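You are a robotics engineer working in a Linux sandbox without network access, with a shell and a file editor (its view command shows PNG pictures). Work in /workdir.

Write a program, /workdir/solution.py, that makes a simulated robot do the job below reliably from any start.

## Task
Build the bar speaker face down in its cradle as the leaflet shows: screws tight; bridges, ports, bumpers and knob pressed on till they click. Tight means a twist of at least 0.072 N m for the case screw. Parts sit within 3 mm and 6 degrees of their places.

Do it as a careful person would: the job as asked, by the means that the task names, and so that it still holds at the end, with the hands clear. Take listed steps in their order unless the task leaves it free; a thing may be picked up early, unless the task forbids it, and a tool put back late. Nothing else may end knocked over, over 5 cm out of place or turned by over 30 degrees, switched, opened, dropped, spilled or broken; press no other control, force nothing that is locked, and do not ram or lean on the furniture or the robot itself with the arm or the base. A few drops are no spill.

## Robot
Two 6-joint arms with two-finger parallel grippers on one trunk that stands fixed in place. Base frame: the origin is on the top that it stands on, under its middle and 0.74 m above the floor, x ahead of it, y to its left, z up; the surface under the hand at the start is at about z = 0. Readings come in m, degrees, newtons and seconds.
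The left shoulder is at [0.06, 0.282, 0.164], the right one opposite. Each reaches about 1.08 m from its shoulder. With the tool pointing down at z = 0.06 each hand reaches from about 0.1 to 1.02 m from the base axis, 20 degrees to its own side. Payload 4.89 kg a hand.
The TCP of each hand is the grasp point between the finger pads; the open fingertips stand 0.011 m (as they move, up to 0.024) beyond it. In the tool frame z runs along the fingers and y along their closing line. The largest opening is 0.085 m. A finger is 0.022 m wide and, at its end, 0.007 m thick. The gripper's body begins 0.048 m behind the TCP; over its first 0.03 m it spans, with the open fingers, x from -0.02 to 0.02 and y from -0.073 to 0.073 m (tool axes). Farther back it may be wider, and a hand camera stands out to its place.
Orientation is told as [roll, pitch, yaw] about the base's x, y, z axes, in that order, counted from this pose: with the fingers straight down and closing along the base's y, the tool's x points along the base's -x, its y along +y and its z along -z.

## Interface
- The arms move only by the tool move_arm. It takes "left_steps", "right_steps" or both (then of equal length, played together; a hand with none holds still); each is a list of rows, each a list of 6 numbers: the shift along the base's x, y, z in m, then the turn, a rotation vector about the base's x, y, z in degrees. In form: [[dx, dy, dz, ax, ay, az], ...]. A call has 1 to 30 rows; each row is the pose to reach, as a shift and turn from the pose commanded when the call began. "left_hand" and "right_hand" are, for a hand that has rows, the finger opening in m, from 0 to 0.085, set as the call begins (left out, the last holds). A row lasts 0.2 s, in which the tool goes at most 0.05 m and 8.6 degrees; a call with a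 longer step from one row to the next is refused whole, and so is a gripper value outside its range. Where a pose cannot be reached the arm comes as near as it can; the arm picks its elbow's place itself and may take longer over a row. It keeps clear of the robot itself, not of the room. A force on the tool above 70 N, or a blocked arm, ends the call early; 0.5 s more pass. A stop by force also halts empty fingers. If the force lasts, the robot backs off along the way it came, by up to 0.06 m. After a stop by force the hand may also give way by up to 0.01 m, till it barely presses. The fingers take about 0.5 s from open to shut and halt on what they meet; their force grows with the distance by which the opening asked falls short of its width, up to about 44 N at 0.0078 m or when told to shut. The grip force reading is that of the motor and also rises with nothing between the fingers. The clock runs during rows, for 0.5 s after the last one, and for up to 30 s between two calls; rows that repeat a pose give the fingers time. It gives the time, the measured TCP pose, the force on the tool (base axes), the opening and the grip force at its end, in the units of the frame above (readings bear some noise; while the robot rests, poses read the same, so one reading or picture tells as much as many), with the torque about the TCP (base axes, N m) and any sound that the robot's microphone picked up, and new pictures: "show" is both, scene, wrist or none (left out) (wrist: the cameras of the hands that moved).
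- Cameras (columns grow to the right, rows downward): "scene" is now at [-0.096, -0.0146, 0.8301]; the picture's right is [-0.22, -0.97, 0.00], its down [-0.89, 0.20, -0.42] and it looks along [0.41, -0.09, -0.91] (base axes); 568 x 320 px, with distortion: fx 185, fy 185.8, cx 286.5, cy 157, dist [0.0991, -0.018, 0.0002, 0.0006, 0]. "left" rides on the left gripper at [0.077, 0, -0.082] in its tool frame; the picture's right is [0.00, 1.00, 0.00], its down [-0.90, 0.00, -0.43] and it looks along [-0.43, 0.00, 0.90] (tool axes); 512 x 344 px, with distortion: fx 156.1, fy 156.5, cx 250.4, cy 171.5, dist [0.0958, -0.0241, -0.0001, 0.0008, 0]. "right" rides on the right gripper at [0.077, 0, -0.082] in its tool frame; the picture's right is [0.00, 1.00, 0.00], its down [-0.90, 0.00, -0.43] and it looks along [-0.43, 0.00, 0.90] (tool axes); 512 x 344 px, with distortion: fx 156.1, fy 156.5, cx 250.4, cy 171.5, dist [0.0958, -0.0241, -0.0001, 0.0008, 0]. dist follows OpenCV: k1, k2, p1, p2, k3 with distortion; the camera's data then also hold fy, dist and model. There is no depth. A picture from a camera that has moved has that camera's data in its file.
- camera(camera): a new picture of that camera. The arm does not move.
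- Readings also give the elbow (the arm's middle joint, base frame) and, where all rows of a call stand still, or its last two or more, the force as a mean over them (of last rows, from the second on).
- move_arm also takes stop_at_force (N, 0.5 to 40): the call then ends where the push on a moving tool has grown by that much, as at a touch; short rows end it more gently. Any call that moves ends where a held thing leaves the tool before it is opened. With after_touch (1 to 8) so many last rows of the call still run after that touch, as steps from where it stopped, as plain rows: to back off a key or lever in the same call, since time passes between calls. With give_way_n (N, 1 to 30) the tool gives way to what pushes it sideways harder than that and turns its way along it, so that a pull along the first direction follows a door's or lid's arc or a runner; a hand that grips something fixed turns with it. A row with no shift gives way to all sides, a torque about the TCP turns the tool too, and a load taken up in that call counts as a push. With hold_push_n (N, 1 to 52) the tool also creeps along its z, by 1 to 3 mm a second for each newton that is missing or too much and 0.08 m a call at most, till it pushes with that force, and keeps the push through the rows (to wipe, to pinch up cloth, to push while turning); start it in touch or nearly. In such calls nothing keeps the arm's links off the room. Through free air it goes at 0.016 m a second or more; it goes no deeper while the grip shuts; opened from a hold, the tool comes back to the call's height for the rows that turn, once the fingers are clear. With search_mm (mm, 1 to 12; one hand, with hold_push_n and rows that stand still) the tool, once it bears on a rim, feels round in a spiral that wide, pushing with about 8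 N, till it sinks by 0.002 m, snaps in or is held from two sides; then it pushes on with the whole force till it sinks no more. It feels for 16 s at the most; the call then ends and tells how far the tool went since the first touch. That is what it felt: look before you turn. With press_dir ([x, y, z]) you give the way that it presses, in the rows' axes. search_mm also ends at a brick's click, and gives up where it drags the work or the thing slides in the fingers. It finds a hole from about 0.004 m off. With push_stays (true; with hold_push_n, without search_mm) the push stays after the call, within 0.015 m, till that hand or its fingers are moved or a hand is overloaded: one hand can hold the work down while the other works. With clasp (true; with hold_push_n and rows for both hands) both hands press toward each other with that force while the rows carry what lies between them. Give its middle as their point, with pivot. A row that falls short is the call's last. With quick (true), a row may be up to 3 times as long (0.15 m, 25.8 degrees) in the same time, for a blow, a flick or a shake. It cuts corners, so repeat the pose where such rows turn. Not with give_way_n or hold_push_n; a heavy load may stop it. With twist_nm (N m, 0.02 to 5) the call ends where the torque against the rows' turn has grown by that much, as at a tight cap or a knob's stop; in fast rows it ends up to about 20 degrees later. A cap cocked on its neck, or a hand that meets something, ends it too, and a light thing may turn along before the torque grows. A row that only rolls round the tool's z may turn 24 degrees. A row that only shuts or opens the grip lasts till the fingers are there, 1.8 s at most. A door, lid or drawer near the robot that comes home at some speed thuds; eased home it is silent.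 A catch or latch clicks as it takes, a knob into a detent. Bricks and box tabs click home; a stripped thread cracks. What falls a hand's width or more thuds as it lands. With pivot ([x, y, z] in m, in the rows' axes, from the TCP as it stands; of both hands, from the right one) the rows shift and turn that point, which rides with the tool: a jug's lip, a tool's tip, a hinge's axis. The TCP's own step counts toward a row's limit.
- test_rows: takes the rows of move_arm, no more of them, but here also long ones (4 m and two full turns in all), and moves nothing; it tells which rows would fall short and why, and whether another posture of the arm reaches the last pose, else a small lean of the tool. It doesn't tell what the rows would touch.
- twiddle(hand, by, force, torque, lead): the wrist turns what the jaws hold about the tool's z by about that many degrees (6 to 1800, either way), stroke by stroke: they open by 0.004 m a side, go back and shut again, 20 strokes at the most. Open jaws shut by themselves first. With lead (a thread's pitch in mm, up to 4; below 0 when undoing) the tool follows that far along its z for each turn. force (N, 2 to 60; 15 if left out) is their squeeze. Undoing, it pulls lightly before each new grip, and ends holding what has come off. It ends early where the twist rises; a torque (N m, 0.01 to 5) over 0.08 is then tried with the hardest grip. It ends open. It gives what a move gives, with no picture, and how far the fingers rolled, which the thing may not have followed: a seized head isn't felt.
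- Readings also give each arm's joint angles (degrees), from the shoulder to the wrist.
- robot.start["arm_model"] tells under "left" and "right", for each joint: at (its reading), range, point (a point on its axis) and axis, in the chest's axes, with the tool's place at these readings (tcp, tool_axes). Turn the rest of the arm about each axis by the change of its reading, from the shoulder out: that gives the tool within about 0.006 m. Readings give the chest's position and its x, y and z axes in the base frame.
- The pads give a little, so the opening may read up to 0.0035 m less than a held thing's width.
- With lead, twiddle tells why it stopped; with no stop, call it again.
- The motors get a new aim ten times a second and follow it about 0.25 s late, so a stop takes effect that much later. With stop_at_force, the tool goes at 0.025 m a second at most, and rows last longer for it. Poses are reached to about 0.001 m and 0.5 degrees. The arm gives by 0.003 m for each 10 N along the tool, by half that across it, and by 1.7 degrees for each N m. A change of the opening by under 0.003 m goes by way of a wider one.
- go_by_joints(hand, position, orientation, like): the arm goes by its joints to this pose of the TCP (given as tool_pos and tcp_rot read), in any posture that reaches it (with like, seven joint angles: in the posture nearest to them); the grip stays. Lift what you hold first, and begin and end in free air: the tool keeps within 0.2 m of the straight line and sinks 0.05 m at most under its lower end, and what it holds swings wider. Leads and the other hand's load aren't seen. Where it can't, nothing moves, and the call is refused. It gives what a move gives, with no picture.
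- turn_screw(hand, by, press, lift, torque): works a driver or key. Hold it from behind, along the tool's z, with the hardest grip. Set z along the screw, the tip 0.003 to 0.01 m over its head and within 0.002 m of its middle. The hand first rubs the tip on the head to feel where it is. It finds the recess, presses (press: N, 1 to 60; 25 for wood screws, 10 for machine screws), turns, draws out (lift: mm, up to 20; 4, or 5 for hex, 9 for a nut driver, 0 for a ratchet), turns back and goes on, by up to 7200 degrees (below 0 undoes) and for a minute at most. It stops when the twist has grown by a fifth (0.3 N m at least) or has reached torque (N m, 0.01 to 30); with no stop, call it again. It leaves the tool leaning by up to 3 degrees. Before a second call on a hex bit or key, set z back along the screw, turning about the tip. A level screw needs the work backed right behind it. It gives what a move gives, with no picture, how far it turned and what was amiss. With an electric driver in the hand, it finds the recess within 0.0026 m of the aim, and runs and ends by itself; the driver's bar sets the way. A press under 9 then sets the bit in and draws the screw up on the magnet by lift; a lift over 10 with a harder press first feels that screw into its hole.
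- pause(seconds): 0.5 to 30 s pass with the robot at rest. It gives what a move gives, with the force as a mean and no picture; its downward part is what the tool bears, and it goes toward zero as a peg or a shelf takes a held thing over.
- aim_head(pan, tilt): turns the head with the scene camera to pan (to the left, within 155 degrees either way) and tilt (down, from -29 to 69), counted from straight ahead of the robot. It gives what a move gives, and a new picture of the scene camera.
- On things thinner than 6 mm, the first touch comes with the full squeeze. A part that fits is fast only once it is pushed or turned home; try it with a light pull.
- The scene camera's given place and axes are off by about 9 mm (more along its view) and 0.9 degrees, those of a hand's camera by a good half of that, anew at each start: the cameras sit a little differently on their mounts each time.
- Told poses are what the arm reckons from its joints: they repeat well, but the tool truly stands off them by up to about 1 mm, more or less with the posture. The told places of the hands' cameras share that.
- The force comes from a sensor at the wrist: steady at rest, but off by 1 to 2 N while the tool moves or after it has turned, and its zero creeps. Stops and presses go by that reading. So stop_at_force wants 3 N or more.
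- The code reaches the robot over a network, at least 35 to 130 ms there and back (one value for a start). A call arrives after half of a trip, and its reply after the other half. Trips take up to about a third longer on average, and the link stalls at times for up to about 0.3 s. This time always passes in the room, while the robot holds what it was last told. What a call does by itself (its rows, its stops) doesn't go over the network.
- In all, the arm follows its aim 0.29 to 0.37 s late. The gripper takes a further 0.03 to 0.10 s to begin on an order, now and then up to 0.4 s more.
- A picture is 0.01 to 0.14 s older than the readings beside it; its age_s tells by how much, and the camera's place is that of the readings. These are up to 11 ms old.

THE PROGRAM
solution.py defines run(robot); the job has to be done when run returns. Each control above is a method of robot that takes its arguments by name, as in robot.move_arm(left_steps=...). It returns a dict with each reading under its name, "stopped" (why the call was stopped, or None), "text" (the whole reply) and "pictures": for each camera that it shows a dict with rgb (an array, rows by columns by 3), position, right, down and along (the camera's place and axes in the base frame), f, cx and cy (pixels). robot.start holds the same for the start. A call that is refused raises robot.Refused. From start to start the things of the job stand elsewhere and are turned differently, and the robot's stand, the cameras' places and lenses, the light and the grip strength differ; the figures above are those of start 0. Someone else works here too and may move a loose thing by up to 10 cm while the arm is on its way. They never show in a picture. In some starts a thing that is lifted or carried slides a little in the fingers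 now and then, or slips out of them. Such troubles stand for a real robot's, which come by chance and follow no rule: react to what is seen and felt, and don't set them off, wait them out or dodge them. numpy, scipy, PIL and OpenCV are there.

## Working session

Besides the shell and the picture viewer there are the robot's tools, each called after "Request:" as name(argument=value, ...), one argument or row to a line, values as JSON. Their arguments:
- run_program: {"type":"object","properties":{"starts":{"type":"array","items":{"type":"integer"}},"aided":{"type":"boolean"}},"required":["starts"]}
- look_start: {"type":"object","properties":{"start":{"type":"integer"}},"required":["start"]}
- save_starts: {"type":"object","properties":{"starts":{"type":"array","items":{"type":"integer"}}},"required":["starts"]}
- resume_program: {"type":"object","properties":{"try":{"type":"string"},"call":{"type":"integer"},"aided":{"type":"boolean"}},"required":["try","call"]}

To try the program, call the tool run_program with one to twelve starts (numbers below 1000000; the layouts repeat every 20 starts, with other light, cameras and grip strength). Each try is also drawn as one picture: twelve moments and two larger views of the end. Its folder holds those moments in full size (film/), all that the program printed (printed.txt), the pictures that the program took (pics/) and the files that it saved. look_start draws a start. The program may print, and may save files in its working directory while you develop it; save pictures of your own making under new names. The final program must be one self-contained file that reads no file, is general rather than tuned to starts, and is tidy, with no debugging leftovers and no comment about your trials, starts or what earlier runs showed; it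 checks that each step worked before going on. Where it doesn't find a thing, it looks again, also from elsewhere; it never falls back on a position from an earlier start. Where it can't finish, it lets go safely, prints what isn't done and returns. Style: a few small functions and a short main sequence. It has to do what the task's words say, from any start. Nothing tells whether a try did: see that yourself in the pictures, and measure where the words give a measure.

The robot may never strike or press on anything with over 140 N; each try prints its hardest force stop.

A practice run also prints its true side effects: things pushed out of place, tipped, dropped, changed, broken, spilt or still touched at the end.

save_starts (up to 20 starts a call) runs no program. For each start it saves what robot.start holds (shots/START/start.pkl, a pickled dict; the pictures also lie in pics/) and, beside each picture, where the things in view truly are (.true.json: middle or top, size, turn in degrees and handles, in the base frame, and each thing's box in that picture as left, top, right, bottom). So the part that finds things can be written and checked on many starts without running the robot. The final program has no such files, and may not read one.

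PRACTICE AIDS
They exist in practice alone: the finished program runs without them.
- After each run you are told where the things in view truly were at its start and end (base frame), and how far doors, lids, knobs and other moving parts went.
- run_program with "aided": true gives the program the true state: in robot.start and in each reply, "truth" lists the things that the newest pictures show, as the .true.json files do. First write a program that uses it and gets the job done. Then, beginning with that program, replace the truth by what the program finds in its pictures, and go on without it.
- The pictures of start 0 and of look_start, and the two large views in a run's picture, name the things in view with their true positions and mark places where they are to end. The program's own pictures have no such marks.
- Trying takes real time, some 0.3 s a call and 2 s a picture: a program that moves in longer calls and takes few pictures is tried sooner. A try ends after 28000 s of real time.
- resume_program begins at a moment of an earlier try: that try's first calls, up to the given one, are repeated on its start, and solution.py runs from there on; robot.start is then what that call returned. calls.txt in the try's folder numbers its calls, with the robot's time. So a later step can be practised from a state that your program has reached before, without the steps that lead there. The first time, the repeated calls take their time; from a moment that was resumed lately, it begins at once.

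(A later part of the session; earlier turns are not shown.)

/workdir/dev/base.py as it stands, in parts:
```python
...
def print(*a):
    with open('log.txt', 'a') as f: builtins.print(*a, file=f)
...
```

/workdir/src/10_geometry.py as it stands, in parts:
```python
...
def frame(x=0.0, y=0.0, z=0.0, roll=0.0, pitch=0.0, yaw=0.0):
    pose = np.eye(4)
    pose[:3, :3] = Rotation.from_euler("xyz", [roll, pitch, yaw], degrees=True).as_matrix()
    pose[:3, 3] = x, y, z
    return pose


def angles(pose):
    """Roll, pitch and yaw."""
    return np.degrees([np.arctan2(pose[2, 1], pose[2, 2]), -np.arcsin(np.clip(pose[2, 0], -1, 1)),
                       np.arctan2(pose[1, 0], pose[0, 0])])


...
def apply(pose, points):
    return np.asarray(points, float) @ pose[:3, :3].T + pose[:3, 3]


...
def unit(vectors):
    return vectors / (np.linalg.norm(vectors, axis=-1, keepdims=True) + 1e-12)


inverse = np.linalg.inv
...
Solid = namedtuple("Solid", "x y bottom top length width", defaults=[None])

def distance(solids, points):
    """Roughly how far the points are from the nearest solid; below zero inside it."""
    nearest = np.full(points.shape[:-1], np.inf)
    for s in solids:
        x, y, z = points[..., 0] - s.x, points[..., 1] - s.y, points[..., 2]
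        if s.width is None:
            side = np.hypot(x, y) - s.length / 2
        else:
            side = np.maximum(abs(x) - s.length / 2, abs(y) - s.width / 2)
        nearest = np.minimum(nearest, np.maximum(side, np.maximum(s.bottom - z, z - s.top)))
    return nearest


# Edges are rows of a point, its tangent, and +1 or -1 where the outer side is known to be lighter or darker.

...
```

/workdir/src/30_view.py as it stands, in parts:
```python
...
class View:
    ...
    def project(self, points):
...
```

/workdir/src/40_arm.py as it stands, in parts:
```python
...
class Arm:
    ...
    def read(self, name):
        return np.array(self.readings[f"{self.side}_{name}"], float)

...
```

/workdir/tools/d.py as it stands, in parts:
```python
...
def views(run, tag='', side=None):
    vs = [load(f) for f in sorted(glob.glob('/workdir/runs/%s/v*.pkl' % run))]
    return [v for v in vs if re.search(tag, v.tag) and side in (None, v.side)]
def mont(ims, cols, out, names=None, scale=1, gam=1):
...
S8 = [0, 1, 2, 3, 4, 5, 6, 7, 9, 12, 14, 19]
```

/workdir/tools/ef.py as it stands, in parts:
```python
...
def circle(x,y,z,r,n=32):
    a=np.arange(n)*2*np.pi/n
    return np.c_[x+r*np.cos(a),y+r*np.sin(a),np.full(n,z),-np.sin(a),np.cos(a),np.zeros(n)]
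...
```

View /workdir/v/a.png

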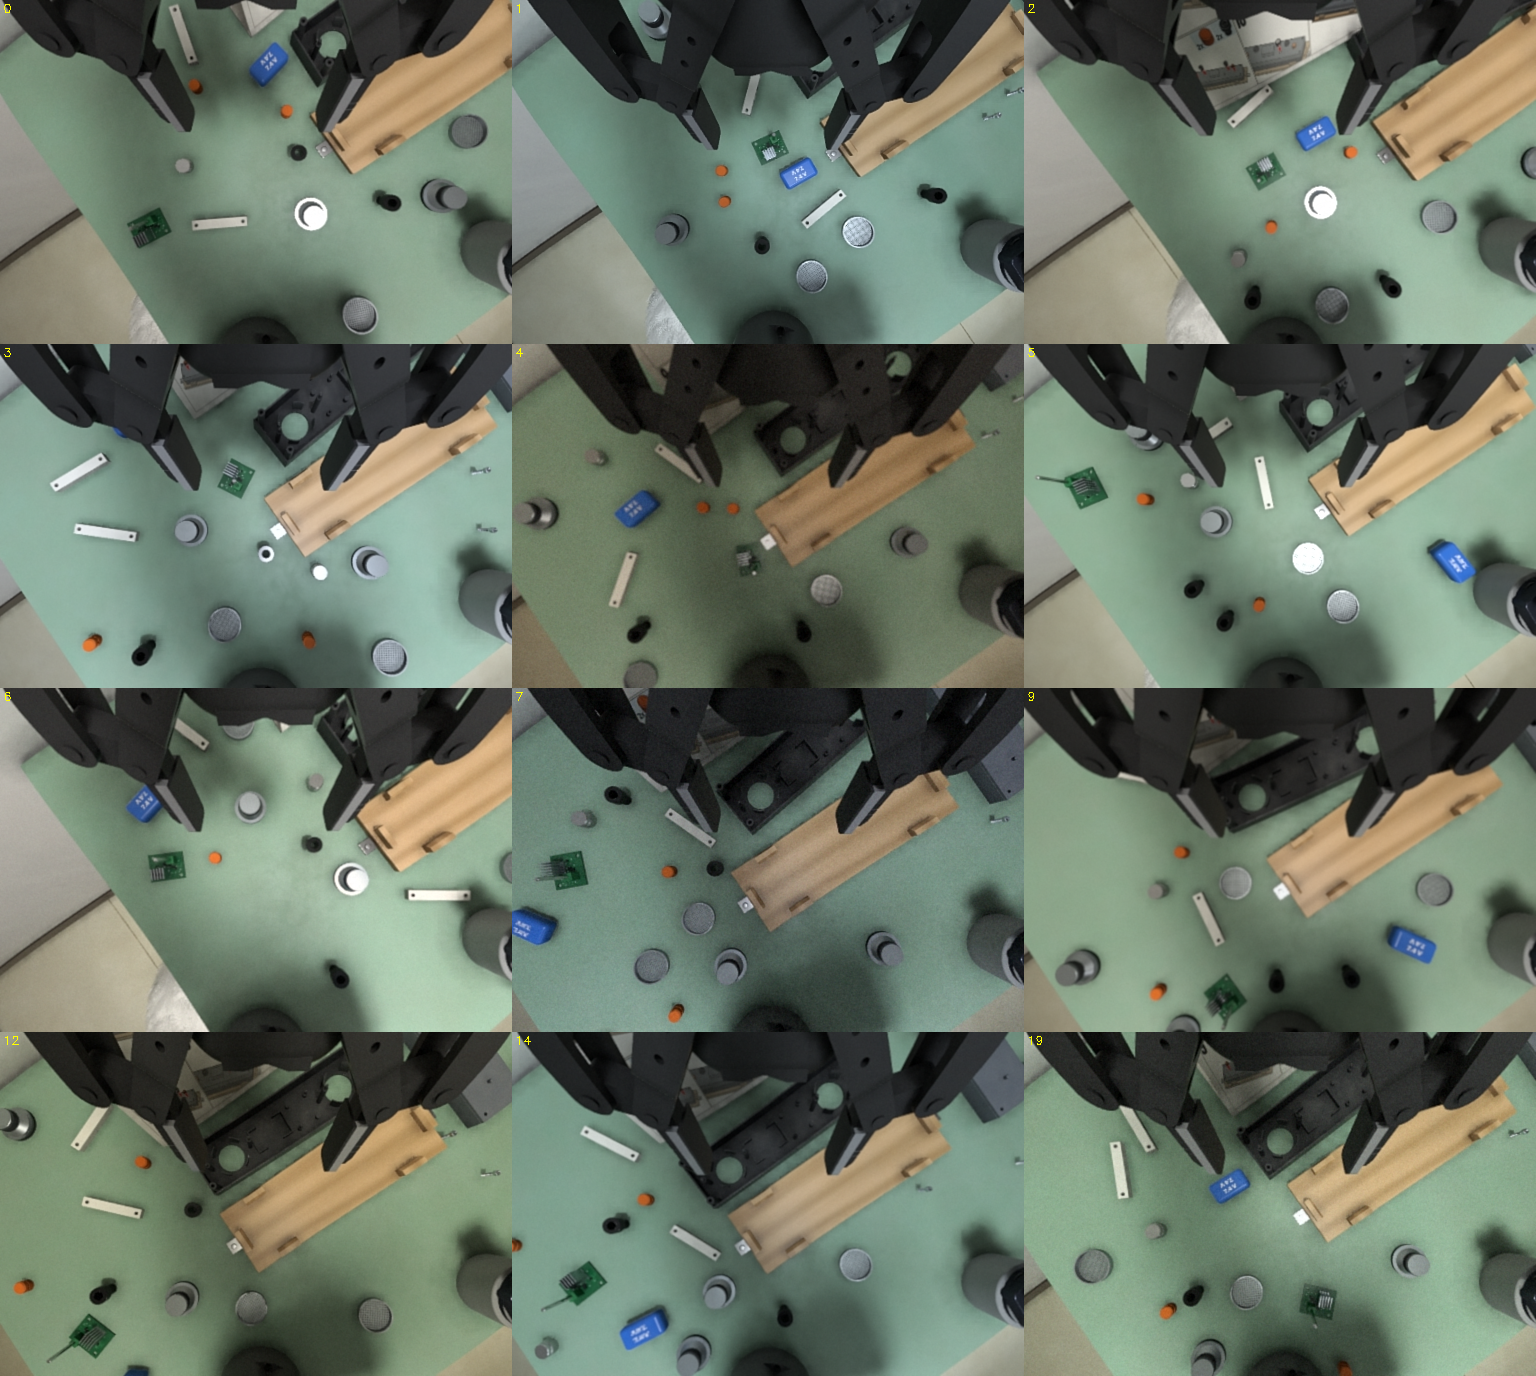

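```bash
cd /workdir/tools && python -c "
from d import *
rows={}
for s in S8:
    for v in views('008_start%d'%s,'close'):
        w=v.tag.split(); name=' '.join(w[1:-2]); p=np.array([float(w[-2]),float(w[-1]),10])
        u=v.project(p).round().astype(int)
        im=np.pad(v.rgb,((40,40),(40,40),(0,0)))[u[1]:u[1]+80,u[0]:u[0]+80][::-1,::-1]
        rows.setdefault(name,[]).append((s,im))
print({k:len(v) for k,v in rows.items()})
ims=[];names=[]
for k in ['steel mesh disc','bar driver','driver bridge','sound board','blue cell pack','bass port','rubber bumper','ribbed knob','case screw']:
    k=[n for n in rows if k in n][0]
    seen={}
    for s,im in rows[k]: seen.setdefault(s,im)
    L=list(seen.items())[:10]
    while len(L)<10: L.append(('',np.zeros((80,80,3))))
    ims+=[i for s,i in L]; names+=[s for s,i in L]
mont(ims,10,'a',names,2)
"
```

```text
{'case screw': 47, 'cross screwdriver': 10, 'rear shell': 12, 'front housing': 13, 'steel mesh disc': 23, 'bar driver': 22, 'bass port': 24, 'rubber bumper': 24, 'driver bridge': 22, 'ribbed knob': 11, 'sound board': 12, 'blue cell pack': 12}
```

View /workdir/v/a.png

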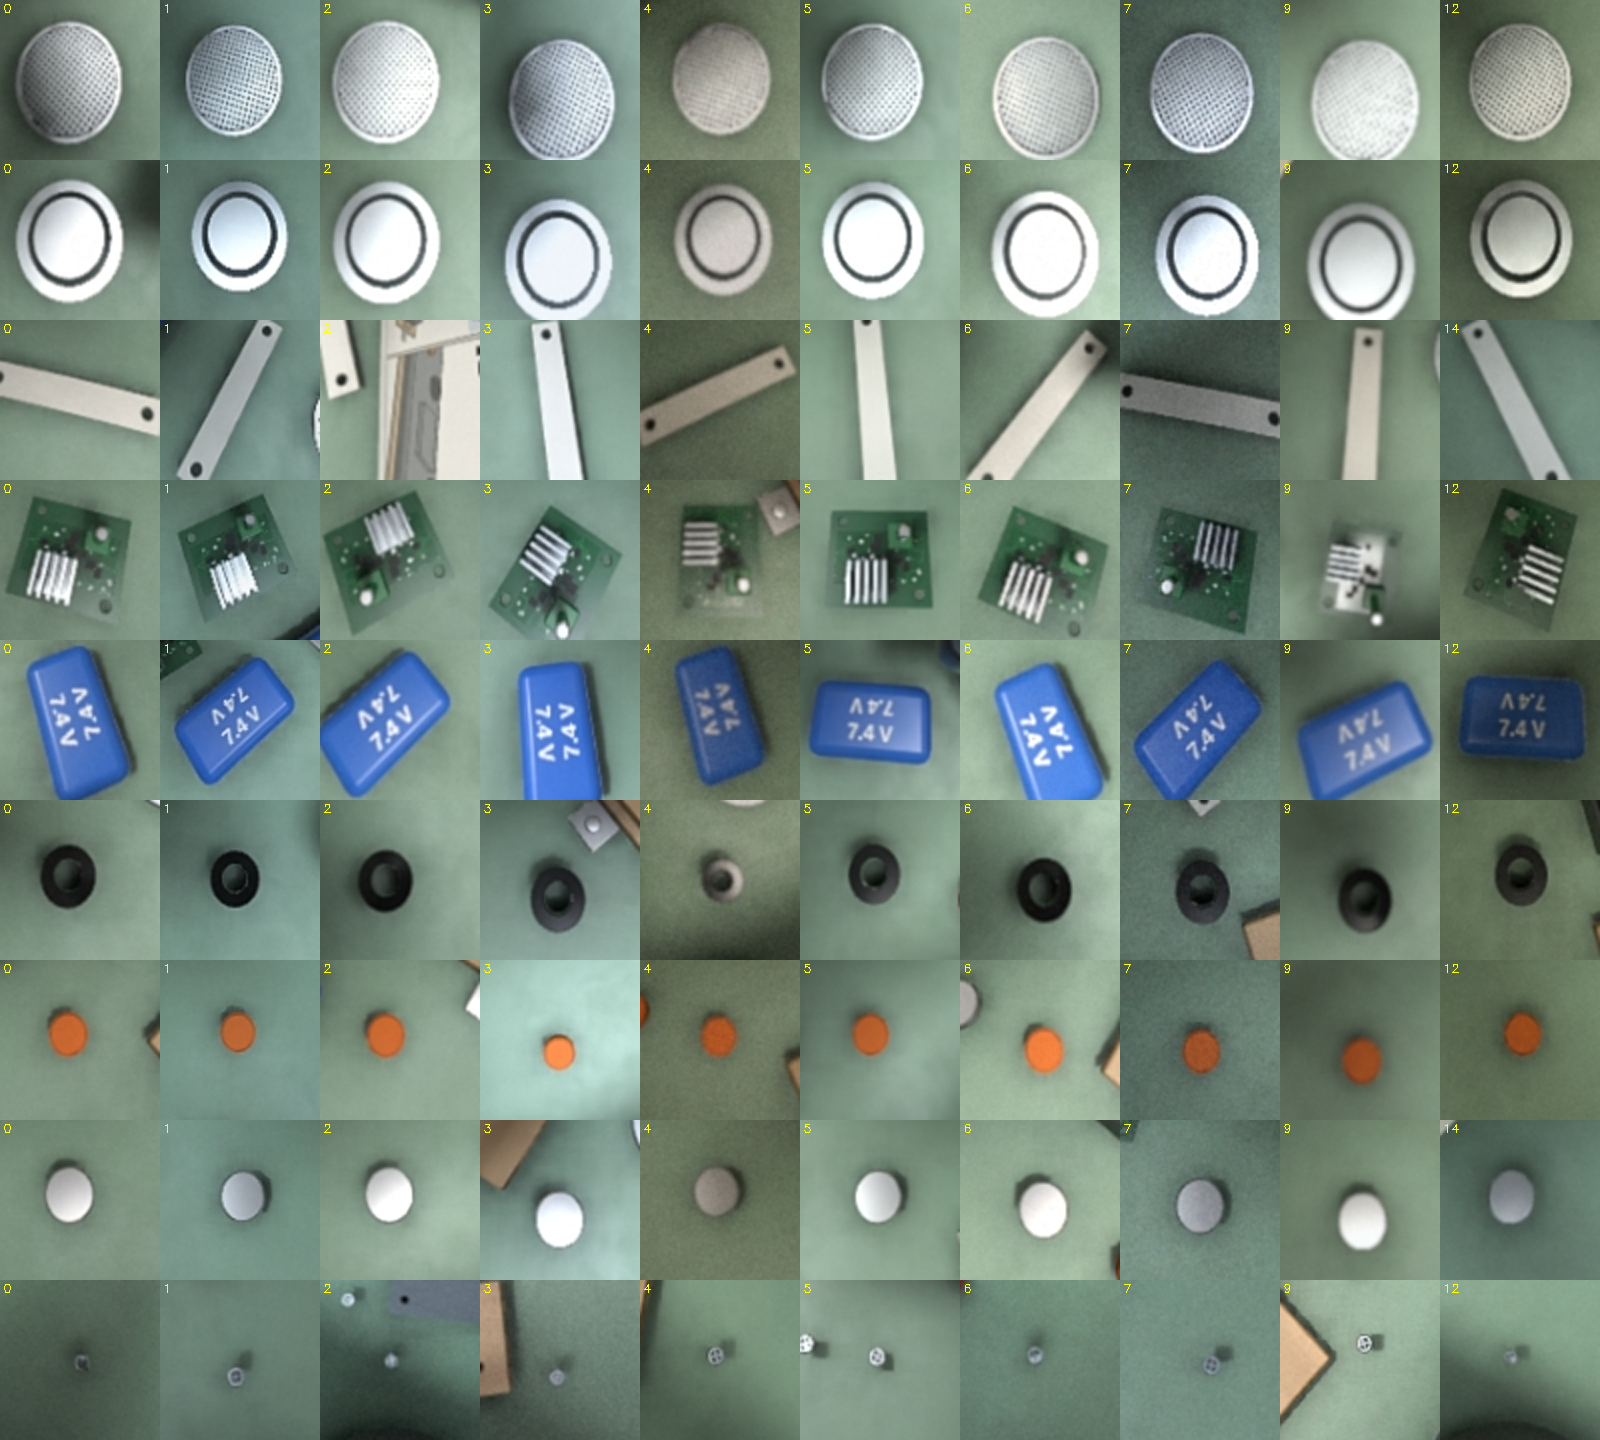

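```bash
cd /workdir/tools && python -c "
from d import *
vs=views('008_start7','first|cal','left')+views('008_start7','housing|shell')+views('008_start4','housing')
mont([v.rgb[::-1,::-1] for v in vs],3,'a',[v.tag for v in vs],gam=0.8)
"
```

```text
(no output)
```

View /workdir/v/a.png

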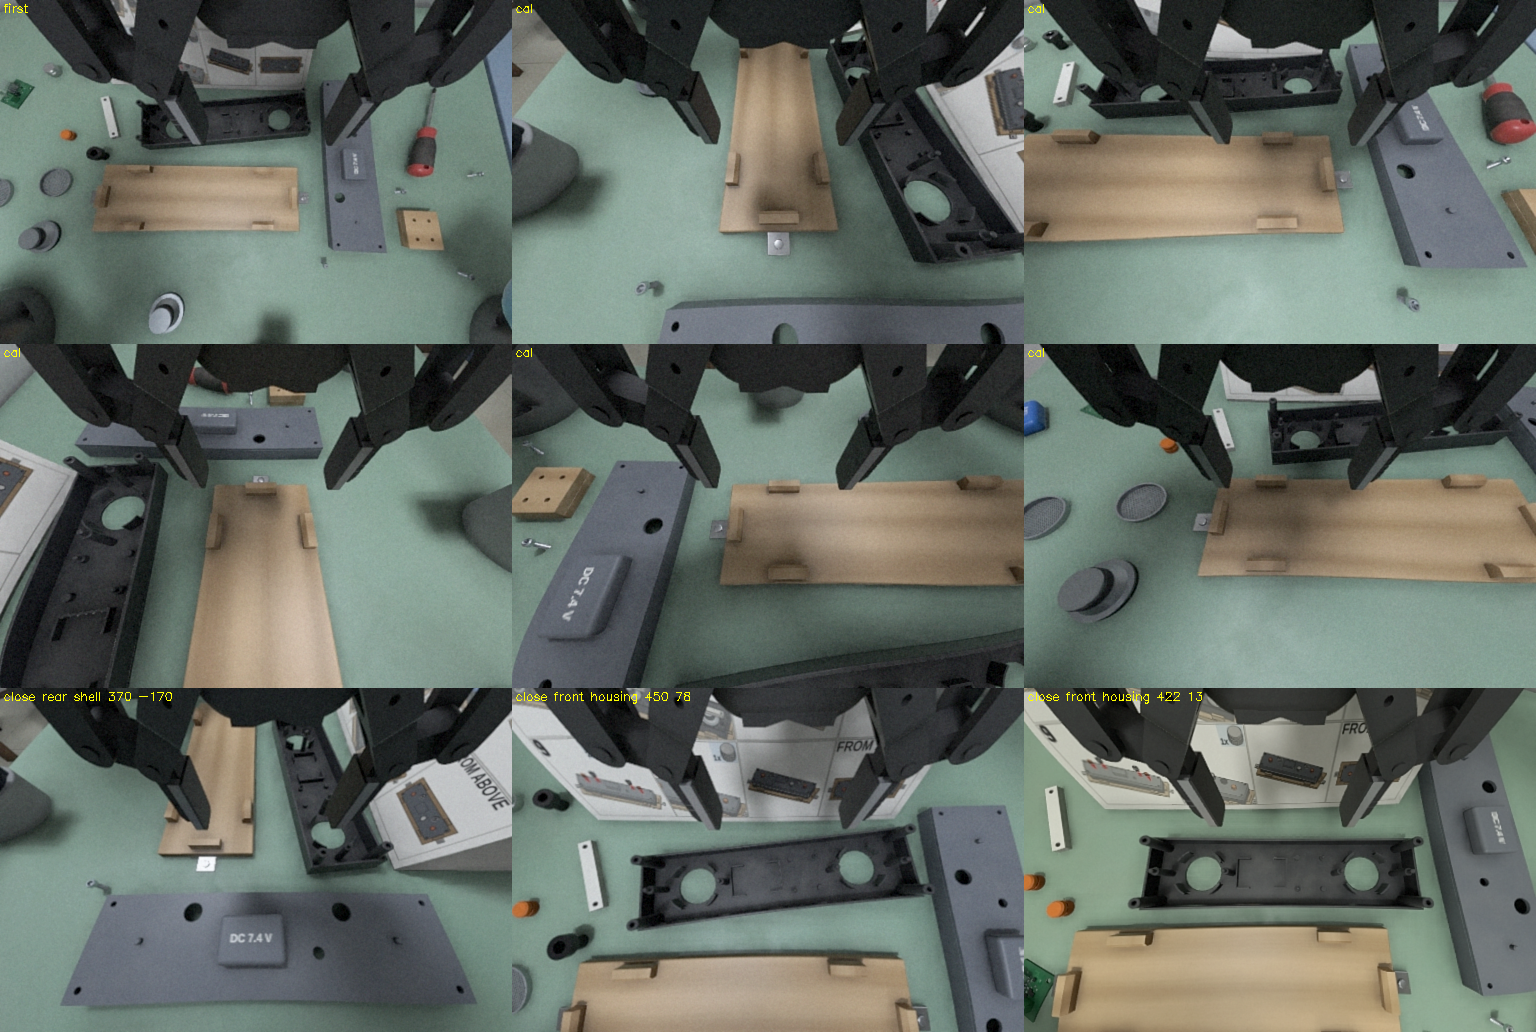

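```bash
cd /workdir && python - <<'E'
s=open('src/10_geometry.py').read()
i=s.index('# Edges are rows')
s=s[:i]+'''def pierced(solids, points, eye, behind=False):
    """Whether a solid lies on the way from each point to the eye, or also behind the point."""
    rays = eye - points + 1e-9
    hit = np.zeros(len(points), bool)
    for s in solids:
        origins = points - (s.x, s.y, (s.bottom + s.top) / 2)
        half = np.array([s.length, s.width or s.length, s.top - s.bottom]) / 2
        low, high = (-half - origins) / rays, (half - origins) / rays
        enter, leave = np.minimum(low, high).max(1), np.maximum(low, high).min(1)
        if s.width is None:
            square = np.sum(rays[:, :2] ** 2, 1)
            middle = -np.sum(origins[:, :2] * rays[:, :2], 1) / square
            chord = np.sqrt(np.maximum(middle ** 2 - (np.sum(origins[:, :2] ** 2, 1) - half[0] ** 2) / square, 0))
            enter, leave = np.maximum(enter, middle - chord), np.minimum(leave, middle + chord)
        hit |= (leave > enter) & (enter < 1) & (behind | (leave > 0))
    return hit


# Edges are rows of a point and its tangent.

def line(a, b):
    a, b = np.array(a, float), np.array(b, float)
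    count = int(2 * np.sqrt(np.linalg.norm(b - a))) + 1
    return np.c_[a + (np.arange(count)[:, None] + 0.5) / count * (b - a), np.tile(unit(b - a), (count, 1))]


def ring(x, y, z, diameter):
    a = np.linspace(0, 2 * np.pi, int(np.clip(diameter, 10, 24)) * 2, endpoint=False)
    return np.c_[x + diameter / 2 * np.cos(a), y + diameter / 2 * np.sin(a), z + 0 * a, -np.sin(a), np.cos(a), 0 * a]


def corners(s):
    return [(s.x + i * s.length / 2, s.y + j * (s.width or s.length) / 2) for i, j in ((-1, -1), (1, -1), (1, 1), (-1, 1))]


def edges_of(s, eye):
    """The edges of a solid, for a cylinder with the two sides that bound it as the eye sees it."""
    if s.width is None:
        centre = np.array([s.x, s.y])
        toward = eye[:2] - centre
        spread = np.arccos(min(1, s.length / 2 / (np.linalg.norm(toward) + 1e-9)))
        feet = [centre + s.length / 2 * np.array([np.cos(a), np.sin(a)])
                for a in np.arctan2(toward[1], toward[0]) + np.array([-spread, spread])]
        level = [ring(s.x, s.y, z, s.length) for z in (s.bottom, s.top)]
    else:
        feet = corners(s)
        level = [line((*feet[i - 1], z), (*feet[i], z)) for i in range(4) for z in (s.bottom, s.top)]
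    return level + [line((*foot, s.bottom), (*foot, s.top)) for foot in feet]


def normals(edges, eye):
    """Across the edges and across the line of sight."""
    return unit(np.cross(edges[:, 3:], eye - edges[:, :3]))


def silhouette(solids, eye):
    """Points on the outline that the eye sees, and their outward normals."""
    edges = np.vstack([edge for s in solids for edge in edges_of(s, eye)])
    edges = edges[abs(np.sum(edges[:, 3:] * unit(eye - edges[:, :3]), 1)) < 0.95]
    points, across = edges[:, :3], normals(edges, eye)
    inner, outer = (pierced(solids, points + side * 0.1 * across, eye, behind=True) for side in (-1, 1))
    return points[inner != outer], (across * np.where(inner, 1, -1)[:, None])[inner != outer]


'''
open('src/10_geometry.py','w').write(s)
E
cat > src/30_view.py <<'E'
# ---------------------------------------------------------------- pictures

COLOUR_AXES = np.array([[0.33, 0.33, 0.33], [-0.8, 1.6, -0.8], [0.7, 0.0, -0.7]], np.float32)


def fingertip(gap):
    """How far the fingertips stand beyond the TCP."""
    return np.interp(gap, [0, 20, 40, 55, 70, 85], [24.3, 24.3, 22.9, 20.6, 16.8, 11.0])


def hand_solids(gap):
    tip = -fingertip(gap)
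    solids = [Solid(0, 0, tip + 58, 100, 40, 120 + gap * 0.3), Solid(0, 0, 85, 300, 90)]
    for side in (-1, 1):
        solids += [Solid(0, side * (gap / 2 + 4), tip, tip + 38, 22, 8),
                   Solid(0, side * (gap / 2 + 12), tip + 38, tip + 58, 30, 32)]
    return solids


def sample(image, pixels):
    pixels = np.asarray(pixels, np.float32)
    flat = pixels.reshape(len(pixels), -1, 2)
    values = cv2.remap(image, flat, None, cv2.INTER_CUBIC, borderMode=cv2.BORDER_REPLICATE)
    return values.reshape(pixels.shape[:-1] + image.shape[2:])


class View:
    """A picture of a hand camera, with where that camera and its hand were."""

    def __init__(self, picture, mount, hand, gap):
        self.rgb = np.asarray(picture["rgb"], np.float32)
        self.focus = np.array([picture["f"], picture["fy"]])
        self.centre = np.array([picture["cx"], picture["cy"]])
        self.distortion = np.array(picture["dist"], float)
        u, _, v = np.linalg.svd(np.array([picture["right"], picture["down"], picture["along"]]).T)
        self.told = frame(*np.array(picture["position"]) * 1000)
        self.told[:3, :3] = u @ v
        self.pose, self.hand, self.gap = self.told @ mount, hand, gap

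    @property
    def eye(self):
        return self.pose[:3, 3]

    def project(self, points):
        local = (points - self.eye) @ self.pose[:3, :3]
        depth = np.maximum(local[..., 2], 1e-3)
        x, y = local[..., 0] / depth, local[..., 1] / depth
        k1, k2, p1, p2, k3 = self.distortion
        r = np.minimum(x * x + y * y, 3.5)
        gain = 1 + r * (k1 + r * (k2 + r * k3)) + 2 * np.clip(p1 * y + p2 * x, -0.1, 0.1)
        return np.clip(np.stack([x * gain + p2 * r, y * gain + p1 * r], -1) * self.focus + self.centre, -3e3, 3e3)

    def on_level(self, pixels, z):
        """Where the rays of these pixels meet the height z."""
        flat = cv2.undistortPointsIter((np.reshape(pixels, (-1, 1, 2)) - self.centre) / self.focus, np.eye(3),
                                       self.distortion, None, None, (cv2.TERM_CRITERIA_COUNT, 20, 0))[:, 0]
        rays = np.c_[flat, np.ones(len(flat))] @ self.pose[:3, :3].T
        return self.eye + rays * (z - self.eye[2]) / np.minimum(rays[:, 2:], -0.01)

    def sees(self, points):
        """Which points are in the sound part of the picture and not behind the hand."""
        pixels, to_hand = self.project(points), inverse(self.hand)
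        inside = np.all((pixels > 4) & (pixels < np.array(self.rgb.shape[1::-1]) - 5), 1)
        inside &= np.linalg.norm((pixels - self.centre) / self.focus, axis=1) < 1.6
        hand = [grown(s, 1.5) for s in hand_solids(self.gap)]
        return inside & ~pierced(hand, apply(to_hand, points), apply(to_hand, self.eye))

    def across(self, points, outward):
        """The pixels of edge points, and the directions across the edges in the picture."""
        pixels = self.project(points)
        along = self.project(points + 0.1 * unit(np.cross(self.eye - points, outward))) - pixels
        return pixels, unit(np.c_[-along[:, 1], along[:, 0]])

    def find_edges(self, points, outward, reach):
        """The clearest edge within reach of each point: its pixel, its normal and its contrast."""
        pixels, normal = self.across(points, outward)
        steps = np.arange(-reach - 2, reach + 2.1, 0.25)
        lines = pixels[:, None] + steps[:, None] * normal[:, None]
        sideways = (normal[:, ::-1] * (0.8, -0.8))[:, None]
        colours = sum(sample(self.rgb, lines + k * sideways) for k in (-1, 0, 1)) @ COLOUR_AXES.T / 3
        slope = 4 * np.linalg.norm(gaussian_filter1d(colours, 2.4, axis=1, order=1), axis=2)[:, 7:-7]
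        before, here, after = slope[:, :-2], slope[:, 1:-1], slope[:, 2:]
        peaks = here * ((here >= before) & (here >= after))
        best = np.arange(len(points)), np.argmax(peaks * (1 - 0.6 * (steps[8:-8] / reach) ** 2), 1)
        offset = steps[8:-8][best[1]] + np.clip((before - after)[best] / np.minimum(before - 2 * here + after, -1e-6)[best], -1, 1) / 8
        return pixels + offset[:, None] * normal, normal, peaks[best]


def seen_edges(shape, pose, view, others=()):
    """The outline and marks of a shape that this view can show, in the shape's frame."""
    eye = apply(inverse(pose), view.eye)
    points, outward = silhouette(shape.solids, eye) if shape.solids else np.empty((2, 0, 3))
    if shape.marks:
        marks = np.vstack(shape.marks)
        marks = marks[~pierced([grown(s, -0.3) for s in shape.solids], marks[:, :3], eye)]
        points, outward = np.vstack([points, marks[:, :3]]), np.vstack([outward, normals(marks, eye)])
    seen = view.sees(apply(pose, points)) & ~pierced(shape.vague, points, eye, behind=True)
    for solids, place in others:
        there = inverse(place) @ pose
        seen &= ~pierced([grown(s, 1) for s in solids], apply(there, points), apply(there, eye))
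    return points[seen], outward[seen]


Fit = namedtuple("Fit", "pose values support count")


def fit(shape, place, spread, views, reaches=(5, 3, 1.5), others=()):
    """Lays a shape on the edges in the views. place(values) gives its pose; the values start at 0 +- spread."""
    values, spread = np.zeros(len(spread)), np.array(spread, float)
    for reach in reaches:
        pose, matches = place(values), []
        for view in views:
            points, outward = seen_edges(shape, pose, view, others)
            if len(points):
                matches.append((view, points, *view.find_edges(apply(pose, points), outward @ pose[:3, :3].T, reach)))
        if not matches:
            return Fit(pose, values, 0.0, 0)

        def misses(trial):
            there = place(trial)
            return np.concatenate([np.sum((view.project(apply(there, points)) - pixels) * normal, 1)
                                   for view, points, pixels, normal, _ in matches])

        contrast = np.concatenate([match[-1] for match in matches])
        trust = contrast ** 2 / (contrast ** 2 + 6 ** 2)
        miss, change = misses(values), np.zeros(len(values))
        slopes = np.array([(misses(values + 0.01 * step) - miss) / 0.01 for step in np.eye(len(values))]).T
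        for scale in np.geomspace(reach, reach / 5, 8):
            weighted = slopes.T * trust / (1 + ((miss + slopes @ change) / scale) ** 2)
            change = -np.linalg.solve(weighted @ slopes + np.diag(0.3 / spread ** 2), weighted @ miss + 0.3 * values / spread ** 2)
        values = values + change
    support = np.mean((abs(miss + slopes @ change) < 0.7) * trust)
    return Fit(place(values), values, support, len(miss))


E
python - <<'E'
s=open('/workdir/src/10_geometry.py').read()
s=s.replace('''def distance(solids''','''def grown(s, by):
    return Solid(s.x, s.y, s.bottom - by, s.top + by, s.length + 2 * by, s.width and s.width + 2 * by)


def distance(solids''')
open('/workdir/src/10_geometry.py','w').write(s)
E
cat >> tools/d.py <<'E'
def draw(v, items, scale=2, crop=None, others=(), gam=0.8):
    """items: (shape, pose)"""
    im = cv2.resize((255*(np.clip(v.rgb, 0, 255)/255)**gam).astype(np.uint8), None, fx=scale, fy=scale, interpolation=cv2.INTER_CUBIC)
    for shape, pose in items:
        p, o = seen_edges(shape, pose, v, others)
        for u in (v.project(apply(pose, p)) + 0.5) * scale - 0.5:
            cv2.circle(im, tuple((u*16).round().astype(int)), 12, (255, 0, 0), -1, cv2.LINE_AA, 4)
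    if crop is not None:
        c, r = crop; u = ((v.project(np.array(c, float))) * scale).round().astype(int); r = int(r * scale)
        u = np.clip(u, 0, [im.shape[1], im.shape[0]])
        im = np.pad(im, ((r, r), (r, r), (0, 0)))[u[1]:u[1]+2*r, u[0]:u[0]+2*r]
    return np.ascontiguousarray(im[::-1, ::-1])
E
cd tools && python -c "
from d import *
import cv as old
ims=[]
def show(v):
    px=np.mgrid[0:512,0:344].reshape(2,-1).T.astype(float)
    m=v.sees(v.on_level(px,-500)).reshape(512,344).T
    im=(255*(v.rgb/255)**0.7).astype(np.uint8).copy()
    cv2.drawContours(im,cv2.findContours(m.astype(np.uint8),cv2.RETR_LIST,1)[0],-1,(255,0,0),1)
    ims.append(im[::-1,::-1][:200])
show(views('008_start19','cal','left')[1])
import glob
print(glob.glob('../runs/00[3-7]*/*.pkl'))
mont(ims,1,'a',scale=2)
"
```

```text
['../runs/007_start40/scre_e1.pkl', '../runs/007_start40/shel_a.pkl', '../runs/007_start40/shel_d.pkl', '../runs/007_start40/scre_d.pkl', '../runs/007_start40/top2.pkl', '../runs/007_start40/hous_c.pkl', '../runs/007_start40/shel_c.pkl', '../runs/007_start40/hous_d.pkl', '../runs/007_start40/scre_b.pkl', '../runs/007_start40/scre_e2.pkl', '../runs/007_start40/top1.pkl', '../runs/007_start40/scre_c.pkl', '../runs/007_start40/scre_e0.pkl', '../runs/007_start40/scre_a.pkl', '../runs/007_start40/shel_b.pkl', '../runs/007_start40/top0.pkl', '../runs/003_start0/leaf11.pkl', '../runs/003_start0/top3.pkl', '../runs/003_start0/top10.pkl', '../runs/003_start0/leaf12.pkl', '../runs/003_start0/leaf03.pkl', '../runs/003_start0/top8.pkl', '../runs/003_start0/leaf21.pkl', '../runs/003_start0/top4.pkl', '../runs/003_start0/leaf23.pkl', '../runs/003_start0/top2.pkl', '../runs/003_start0/leaf13.pkl', '../runs/003_start0/leaf01.pkl', '../runs/003_start0/leaf00.pkl', '../runs/003_start0/leaf10.pkl',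 '../runs/003_start0/top1.pkl', '../runs/003_start0/top6.pkl', '../runs/003_start0/leaf22.pkl', '../runs/003_start0/top5.pkl', '../runs/003_start0/leaf20.pkl', '../runs/003_start0/top7.pkl', '../runs/003_start0/top9.pkl', '../runs/003_start0/leaf02.pkl', '../runs/003_start0/top0.pkl', '../runs/006_start0/bar1_b.pkl', '../runs/006_start0/mes1_b.pkl', '../runs/006_start0/mes1_f.pkl', '../runs/006_start0/bar0_b.pkl', '../runs/006_start0/bar1_c.pkl', '../runs/006_start0/mes0_e.pkl', '../runs/006_start0/bar0_f.pkl', '../runs/006_start0/sc.pkl', '../runs/006_start0/bar0_d.pkl', '../runs/006_start0/bar0_c.pkl', '../runs/006_start0/mes0_b.pkl', '../runs/006_start0/mes0_d.pkl', '../runs/006_start0/mes0_a.pkl', '../runs/006_start0/mes1_d.pkl', '../runs/006_start0/bar1_f.pkl', '../runs/006_start0/bar1_a.pkl', '../runs/006_start0/mes1_c.pkl', '../runs/006_start0/mes0_f.pkl', '../runs/006_start0/mes1_e.pkl', '../runs/006_start0/bar1_e.pkl', '../runs/006_start0/bar1_d.pkl', '../runs/006_start0/mes1_a.pkl', '../runs/006_start0/bar0_a.pkl', '../runs/006_start0/mes0_c.pkl', '../runs/006_start0/bar0_e.pkl', '../runs/006_start20/bar1_b.pkl', '../runs/006_start20/mes1_b.pkl', '../runs/006_start20/mes1_f.pkl', '../runs/006_start20/bar0_b.pkl', '../runs/006_start20/bar1_c.pkl', '../runs/006_start20/mes0_e.pkl', '../runs/006_start20/bar0_f.pkl', '../runs/006_start20/sc.pkl', '../runs/006_start20/bar0_d.pkl', '../runs/006_start20/bar0_c.pkl', '../runs/006_start20/mes0_b.pkl', '../runs/006_start20/mes0_d.pkl', '../runs/006_start20/mes0_a.pkl', '../runs/006_start20/mes1_d.pkl', '../runs/006_start20/bar1_f.pkl', '../runs/006_start20/bar1_a.pkl', '../runs/006_start20/mes1_c.pkl', '../runs/006_start20/mes0_f.pkl', '../runs/006_start20/mes1_e.pkl', '../runs/006_start20/bar1_e.pkl', '../runs/006_start20/bar1_d.pkl',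 '../runs/006_start20/mes1_a.pkl', '../runs/006_start20/bar0_a.pkl', '../runs/006_start20/mes0_c.pkl', '../runs/006_start20/bar0_e.pkl', '../runs/004_start0/cal_left09.pkl', '../runs/004_start0/part_bumper0.pkl', '../runs/004_start0/part_boardb0.pkl', '../runs/004_start0/cal_left00.pkl', '../runs/004_start0/cal_left01.pkl', '../runs/004_start0/geo13.pkl', '../runs/004_start0/part_screw0.pkl', '../runs/004_start0/part_driver0.pkl', '../runs/004_start0/geo09.pkl', '../runs/004_start0/cal_left02.pkl', '../runs/004_start0/geo10.pkl', '../runs/004_start0/part_mesh1.pkl', '../runs/004_start0/cal_right04.pkl', '../runs/004_start0/part_boardc1.pkl', '../runs/004_start0/cal_right10.pkl', '../runs/004_start0/geo06.pkl', '../runs/004_start0/cal_right01.pkl', '../runs/004_start0/part_port1.pkl', '../runs/004_start0/part_knob0.pkl', '../runs/004_start0/geo03.pkl', '../runs/004_start0/part_boardc0.pkl', '../runs/004_start0/part_bumper1.pkl', '../runs/004_start0/cal_left03.pkl', '../runs/004_start0/geo08.pkl', '../runs/004_start0/part_boardb1.pkl', '../runs/004_start0/geo04.pkl', '../runs/004_start0/part_knob1.pkl', '../runs/004_start0/part_driver1.pkl', '../runs/004_start0/geo12.pkl', '../runs/004_start0/geo05.pkl', '../runs/004_start0/part_board0.pkl', '../runs/004_start0/cal_right03.pkl', '../runs/004_start0/cal_left07.pkl', '../runs/004_start0/geo00.pkl', '../runs/004_start0/cal_left10.pkl', '../runs/004_start0/geo07.pkl', '../runs/004_start0/cal_left04.pkl', '../runs/004_start0/cal_left06.pkl', '../runs/004_start0/cal_right00.pkl', '../runs/004_start0/cal_left05.pkl', '../runs/004_start0/part_port0.pkl', '../runs/004_start0/part_mesh0.pkl', '../runs/004_start0/geo02.pkl', '../runs/004_start0/geo11.pkl', '../runs/004_start0/part_bridge0.pkl', '../runs/004_start0/cal_right05.pkl', '../runs/004_start0/cal_right02.pkl',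 '../runs/004_start0/cal_left08.pkl', '../runs/004_start0/cal_right08.pkl', '../runs/004_start0/part_board1.pkl', '../runs/004_start0/cal_right07.pkl', '../runs/004_start0/part_screw1.pkl', '../runs/004_start0/cal_right09.pkl', '../runs/004_start0/geo01.pkl', '../runs/004_start0/part_bridge1.pkl', '../runs/004_start0/cal_right06.pkl', '../runs/005_start0/mesh_d.pkl', '../runs/005_start0/hous_b.pkl', '../runs/005_start0/mesh_b.pkl', '../runs/005_start0/hous_c.pkl', '../runs/005_start0/hous_d.pkl', '../runs/005_start0/driv_a.pkl', '../runs/005_start0/driv_c.pkl', '../runs/005_start0/driv_b.pkl', '../runs/005_start0/mesh_c.pkl', '../runs/005_start0/mesh_a.pkl', '../runs/005_start0/driv_d.pkl', '../runs/005_start0/hous_a.pkl', '../runs/006_start40/bar1_b.pkl', '../runs/006_start40/mes1_b.pkl', '../runs/006_start40/mes1_f.pkl', '../runs/006_start40/bar0_b.pkl', '../runs/006_start40/bar1_c.pkl', '../runs/006_start40/mes0_e.pkl', '../runs/006_start40/bar0_f.pkl', '../runs/006_start40/sc.pkl', '../runs/006_start40/bar0_d.pkl', '../runs/006_start40/bar0_c.pkl', '../runs/006_start40/mes0_b.pkl', '../runs/006_start40/mes0_d.pkl', '../runs/006_start40/mes0_a.pkl', '../runs/006_start40/mes1_d.pkl', '../runs/006_start40/bar1_f.pkl', '../runs/006_start40/bar1_a.pkl', '../runs/006_start40/mes1_c.pkl', '../runs/006_start40/mes0_f.pkl', '../runs/006_start40/mes1_e.pkl', '../runs/006_start40/bar1_e.pkl', '../runs/006_start40/bar1_d.pkl', '../runs/006_start40/mes1_a.pkl', '../runs/006_start40/bar0_a.pkl', '../runs/006_start40/mes0_c.pkl', '../runs/006_start40/bar0_e.pkl']
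```

View /workdir/v/a.png

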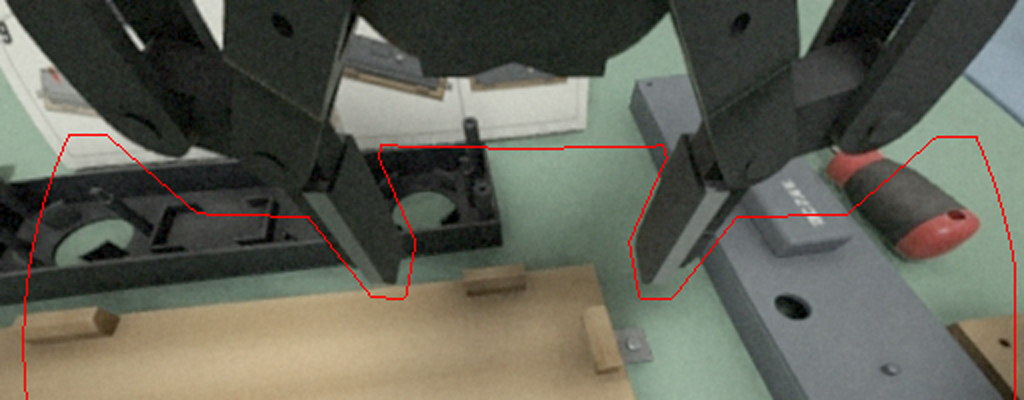

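```bash
cd /workdir && cat > src/20_kinds.py <<'E'
# ---------------------------------------------------------------- the things

@dataclass(eq=False)
class Shape:
    solids: list
    marks: list = ()        # edges that show inside the outline
    vague: list = ()        # solids around what is not modelled


CRADLE = Shape([Solid(0, 0, 0, 12, 379, 124)],
               vague=[Solid(x, y, 12, 36, 46, 16) for x in (-120, 120) for y in (-52, 52)]
               + [s for x in (-1, 1) for s in (Solid(177 * x, 0, 12, 36, 16, 46), Solid(202 * x, 0, 0, 9, 28, 30))])


E
cd tools && cat > t1.py <<'E'
from d import *
def wood(view):
    r, g, b = np.moveaxis(cv2.GaussianBlur(view.rgb, (0, 0), 1) + 8, -1, 0)
    X, Y = np.meshgrid(np.arange(120, 460, 2.), np.arange(-450, 450, 2.), indexing='ij')
    uv = view.project(np.stack([X, Y, 12 + 0 * X], -1)).astype(np.float32)
    m = cv2.remap(((r > 1.02 * g) & (r > 1.15 * b) & (r > 70)).astype(np.uint8), uv[..., 0], uv[..., 1], 0)
    m = cv2.morphologyEx(m, cv2.MORPH_OPEN, np.ones((15, 15)))
    c = max(cv2.findContours(m, cv2.RETR_EXTERNAL, cv2.CHAIN_APPROX_NONE)[0], key=cv2.contourArea)
    (u, v), sz, a = cv2.minAreaRect(c)
    return frame(120 + 2 * v, -450 + 2 * u, yaw=-90)
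def calib(vs, shape=CRADLE):
    c0 = wood(vs[0])
    def place(x):
        for v in vs: v.pose = v.told @ frame(*x[:6])
        return c0 @ frame(x[6], x[7], yaw=x[8])
    return fit(shape, place, [6, 6, 6, .6, .6, .6, 10, 10, 2], vs, (16, 12, 8, 5, 3, 1.5, 1.5))
if __name__ == '__main__':
    out = {}
    for s in S8:
        for side in ('left', 'right'):
            vs = views('008_start%d' % s, 'first|cal', side); t = time.time()
            f = calib(vs); out[s, side] = frame(*f.values[:6]), f.pose
            print(s, side, f.values[:6], f.pose[:2, 3], angles(f.pose)[2].round(2), 'sup %.2f' % f.support, f.count, '%.1fs' % (time.time() - t))
            if (s, side) == (7, 'left'): mont([draw(v, [(CRADLE, f.pose)], 1.5) for v in vs[1:5]], 2, 'a')
    pickle.dump(out, open('../dev/cal8.pkl', 'wb'))
E
python t1.py
```

```text
0 left [-4.33 -5.68  4.39 -0.2   0.35 -0.18] [290.66 -79.78] -89.93 sup 0.90 232 0.1s
0 right [ 1.88  0.12 -5.63 -1.05 -0.22 -0.37] [291.01 -79.57] -90.01 sup 0.88 405 0.1s
1 left [ -0.81   4.52 -13.6    0.02   0.28   0.17] [292.11 -79.03] -90.16 sup 0.91 207 0.1s
1 right [-2.65  5.23  4.31 -0.49  0.31  0.03] [291.14 -79.83] -89.9 sup 0.85 424 0.1s
2 left [-1.27 -4.39  1.59  0.   -0.    0.2 ] [ 239.93 -124.63] -89.59 sup 0.88 172 0.0s
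2 right [ -2.67  -2.95 -10.82  -0.91  -0.31   0.22] [ 239.13 -131.01] -89.99 sup 0.82 423 0.1s
3 left [-0.16  2.65  2.7  -1.   -0.07  0.23] [289.76  21.29] -90.13 sup 0.88 404 0.1s
3 right [ 1.12  1.69 13.49 -0.35 -0.58 -0.35] [289.21  18.78] -89.99 sup 0.79 425 0.1s
4 left [  0.99  -0.03 -11.82  -0.01   0.11  -0.57] [287.8   71.52] -89.98 sup 0.82 406 0.1s
4 right [-2.98 -2.94  0.61 -0.27 -0.29 -0.46] [289.63  68.42] -89.51 sup 0.92 212 0.1s
5 left [-2.9   1.98 -4.59  0.27  0.15  0.11] [291.6  -29.38] -89.96 sup 0.89 405 0.1s
5 right [-1.5  -3.69  0.23 -0.47  0.16 -0.1 ] [290.24 -30.31] -89.85 sup 0.85 415 0.1s
6 left [-2.29 -2.29  0.78 -0.8   0.41  0.35] [ 237.02 -133.91] -90.02 sup 0.84 170 0.1s
6 right [-1.24 -2.87 -6.91 -0.58 -0.14 -0.6 ] [ 239.22 -130.54] -90.06 sup 0.84 425 0.1s
7 left [ 3.33  3.07 -0.97 -0.15  0.05 -0.67] [288.5  121.92] -90.02 sup 0.83 395 0.1s
7 right [3.69 1.97 2.51 0.12 0.22 0.05] [288.09 118.4 ] -89.79 sup 0.87 144 0.1s
9 left [-1.05  4.5   3.18 -0.74  0.78  0.22] [288.88  69.95] -90.07 sup 0.83 390 0.1s
9 right [  3.14  -6.94 -11.14  -0.88  -0.1    0.09] [290.31  69.67] -89.97 sup 0.89 417 0.1s
12 left [ 1.06 -2.15 -2.46 -0.3   0.31 -0.33] [290.8  120.49] -90.0 sup 0.84 408 0.1s
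12 right [-2.32 -3.8  -3.18  0.04 -0.62 -0.14] [287.95 120.96] -90.4 sup 0.87 133 0.1s
14 left [-2.52 -0.95 -3.66 -0.57 -0.39  0.06] [290.44 120.91] -90.11 sup 0.83 424 0.1s
14 right [-2.68  1.15  2.97 -0.    0.3   0.35] [289.17 119.37] -89.93 sup 0.91 133 0.1s
19 left [-1.5   0.43 -0.19 -0.78  0.22  0.22] [291.83  20.3 ] -89.96 sup 0.87 405 0.1s
19 right [-0.93  1.36  1.52 -0.58 -0.14 -0.17] [289.85  20.59] -89.95 sup 0.86 400 0.1s
```

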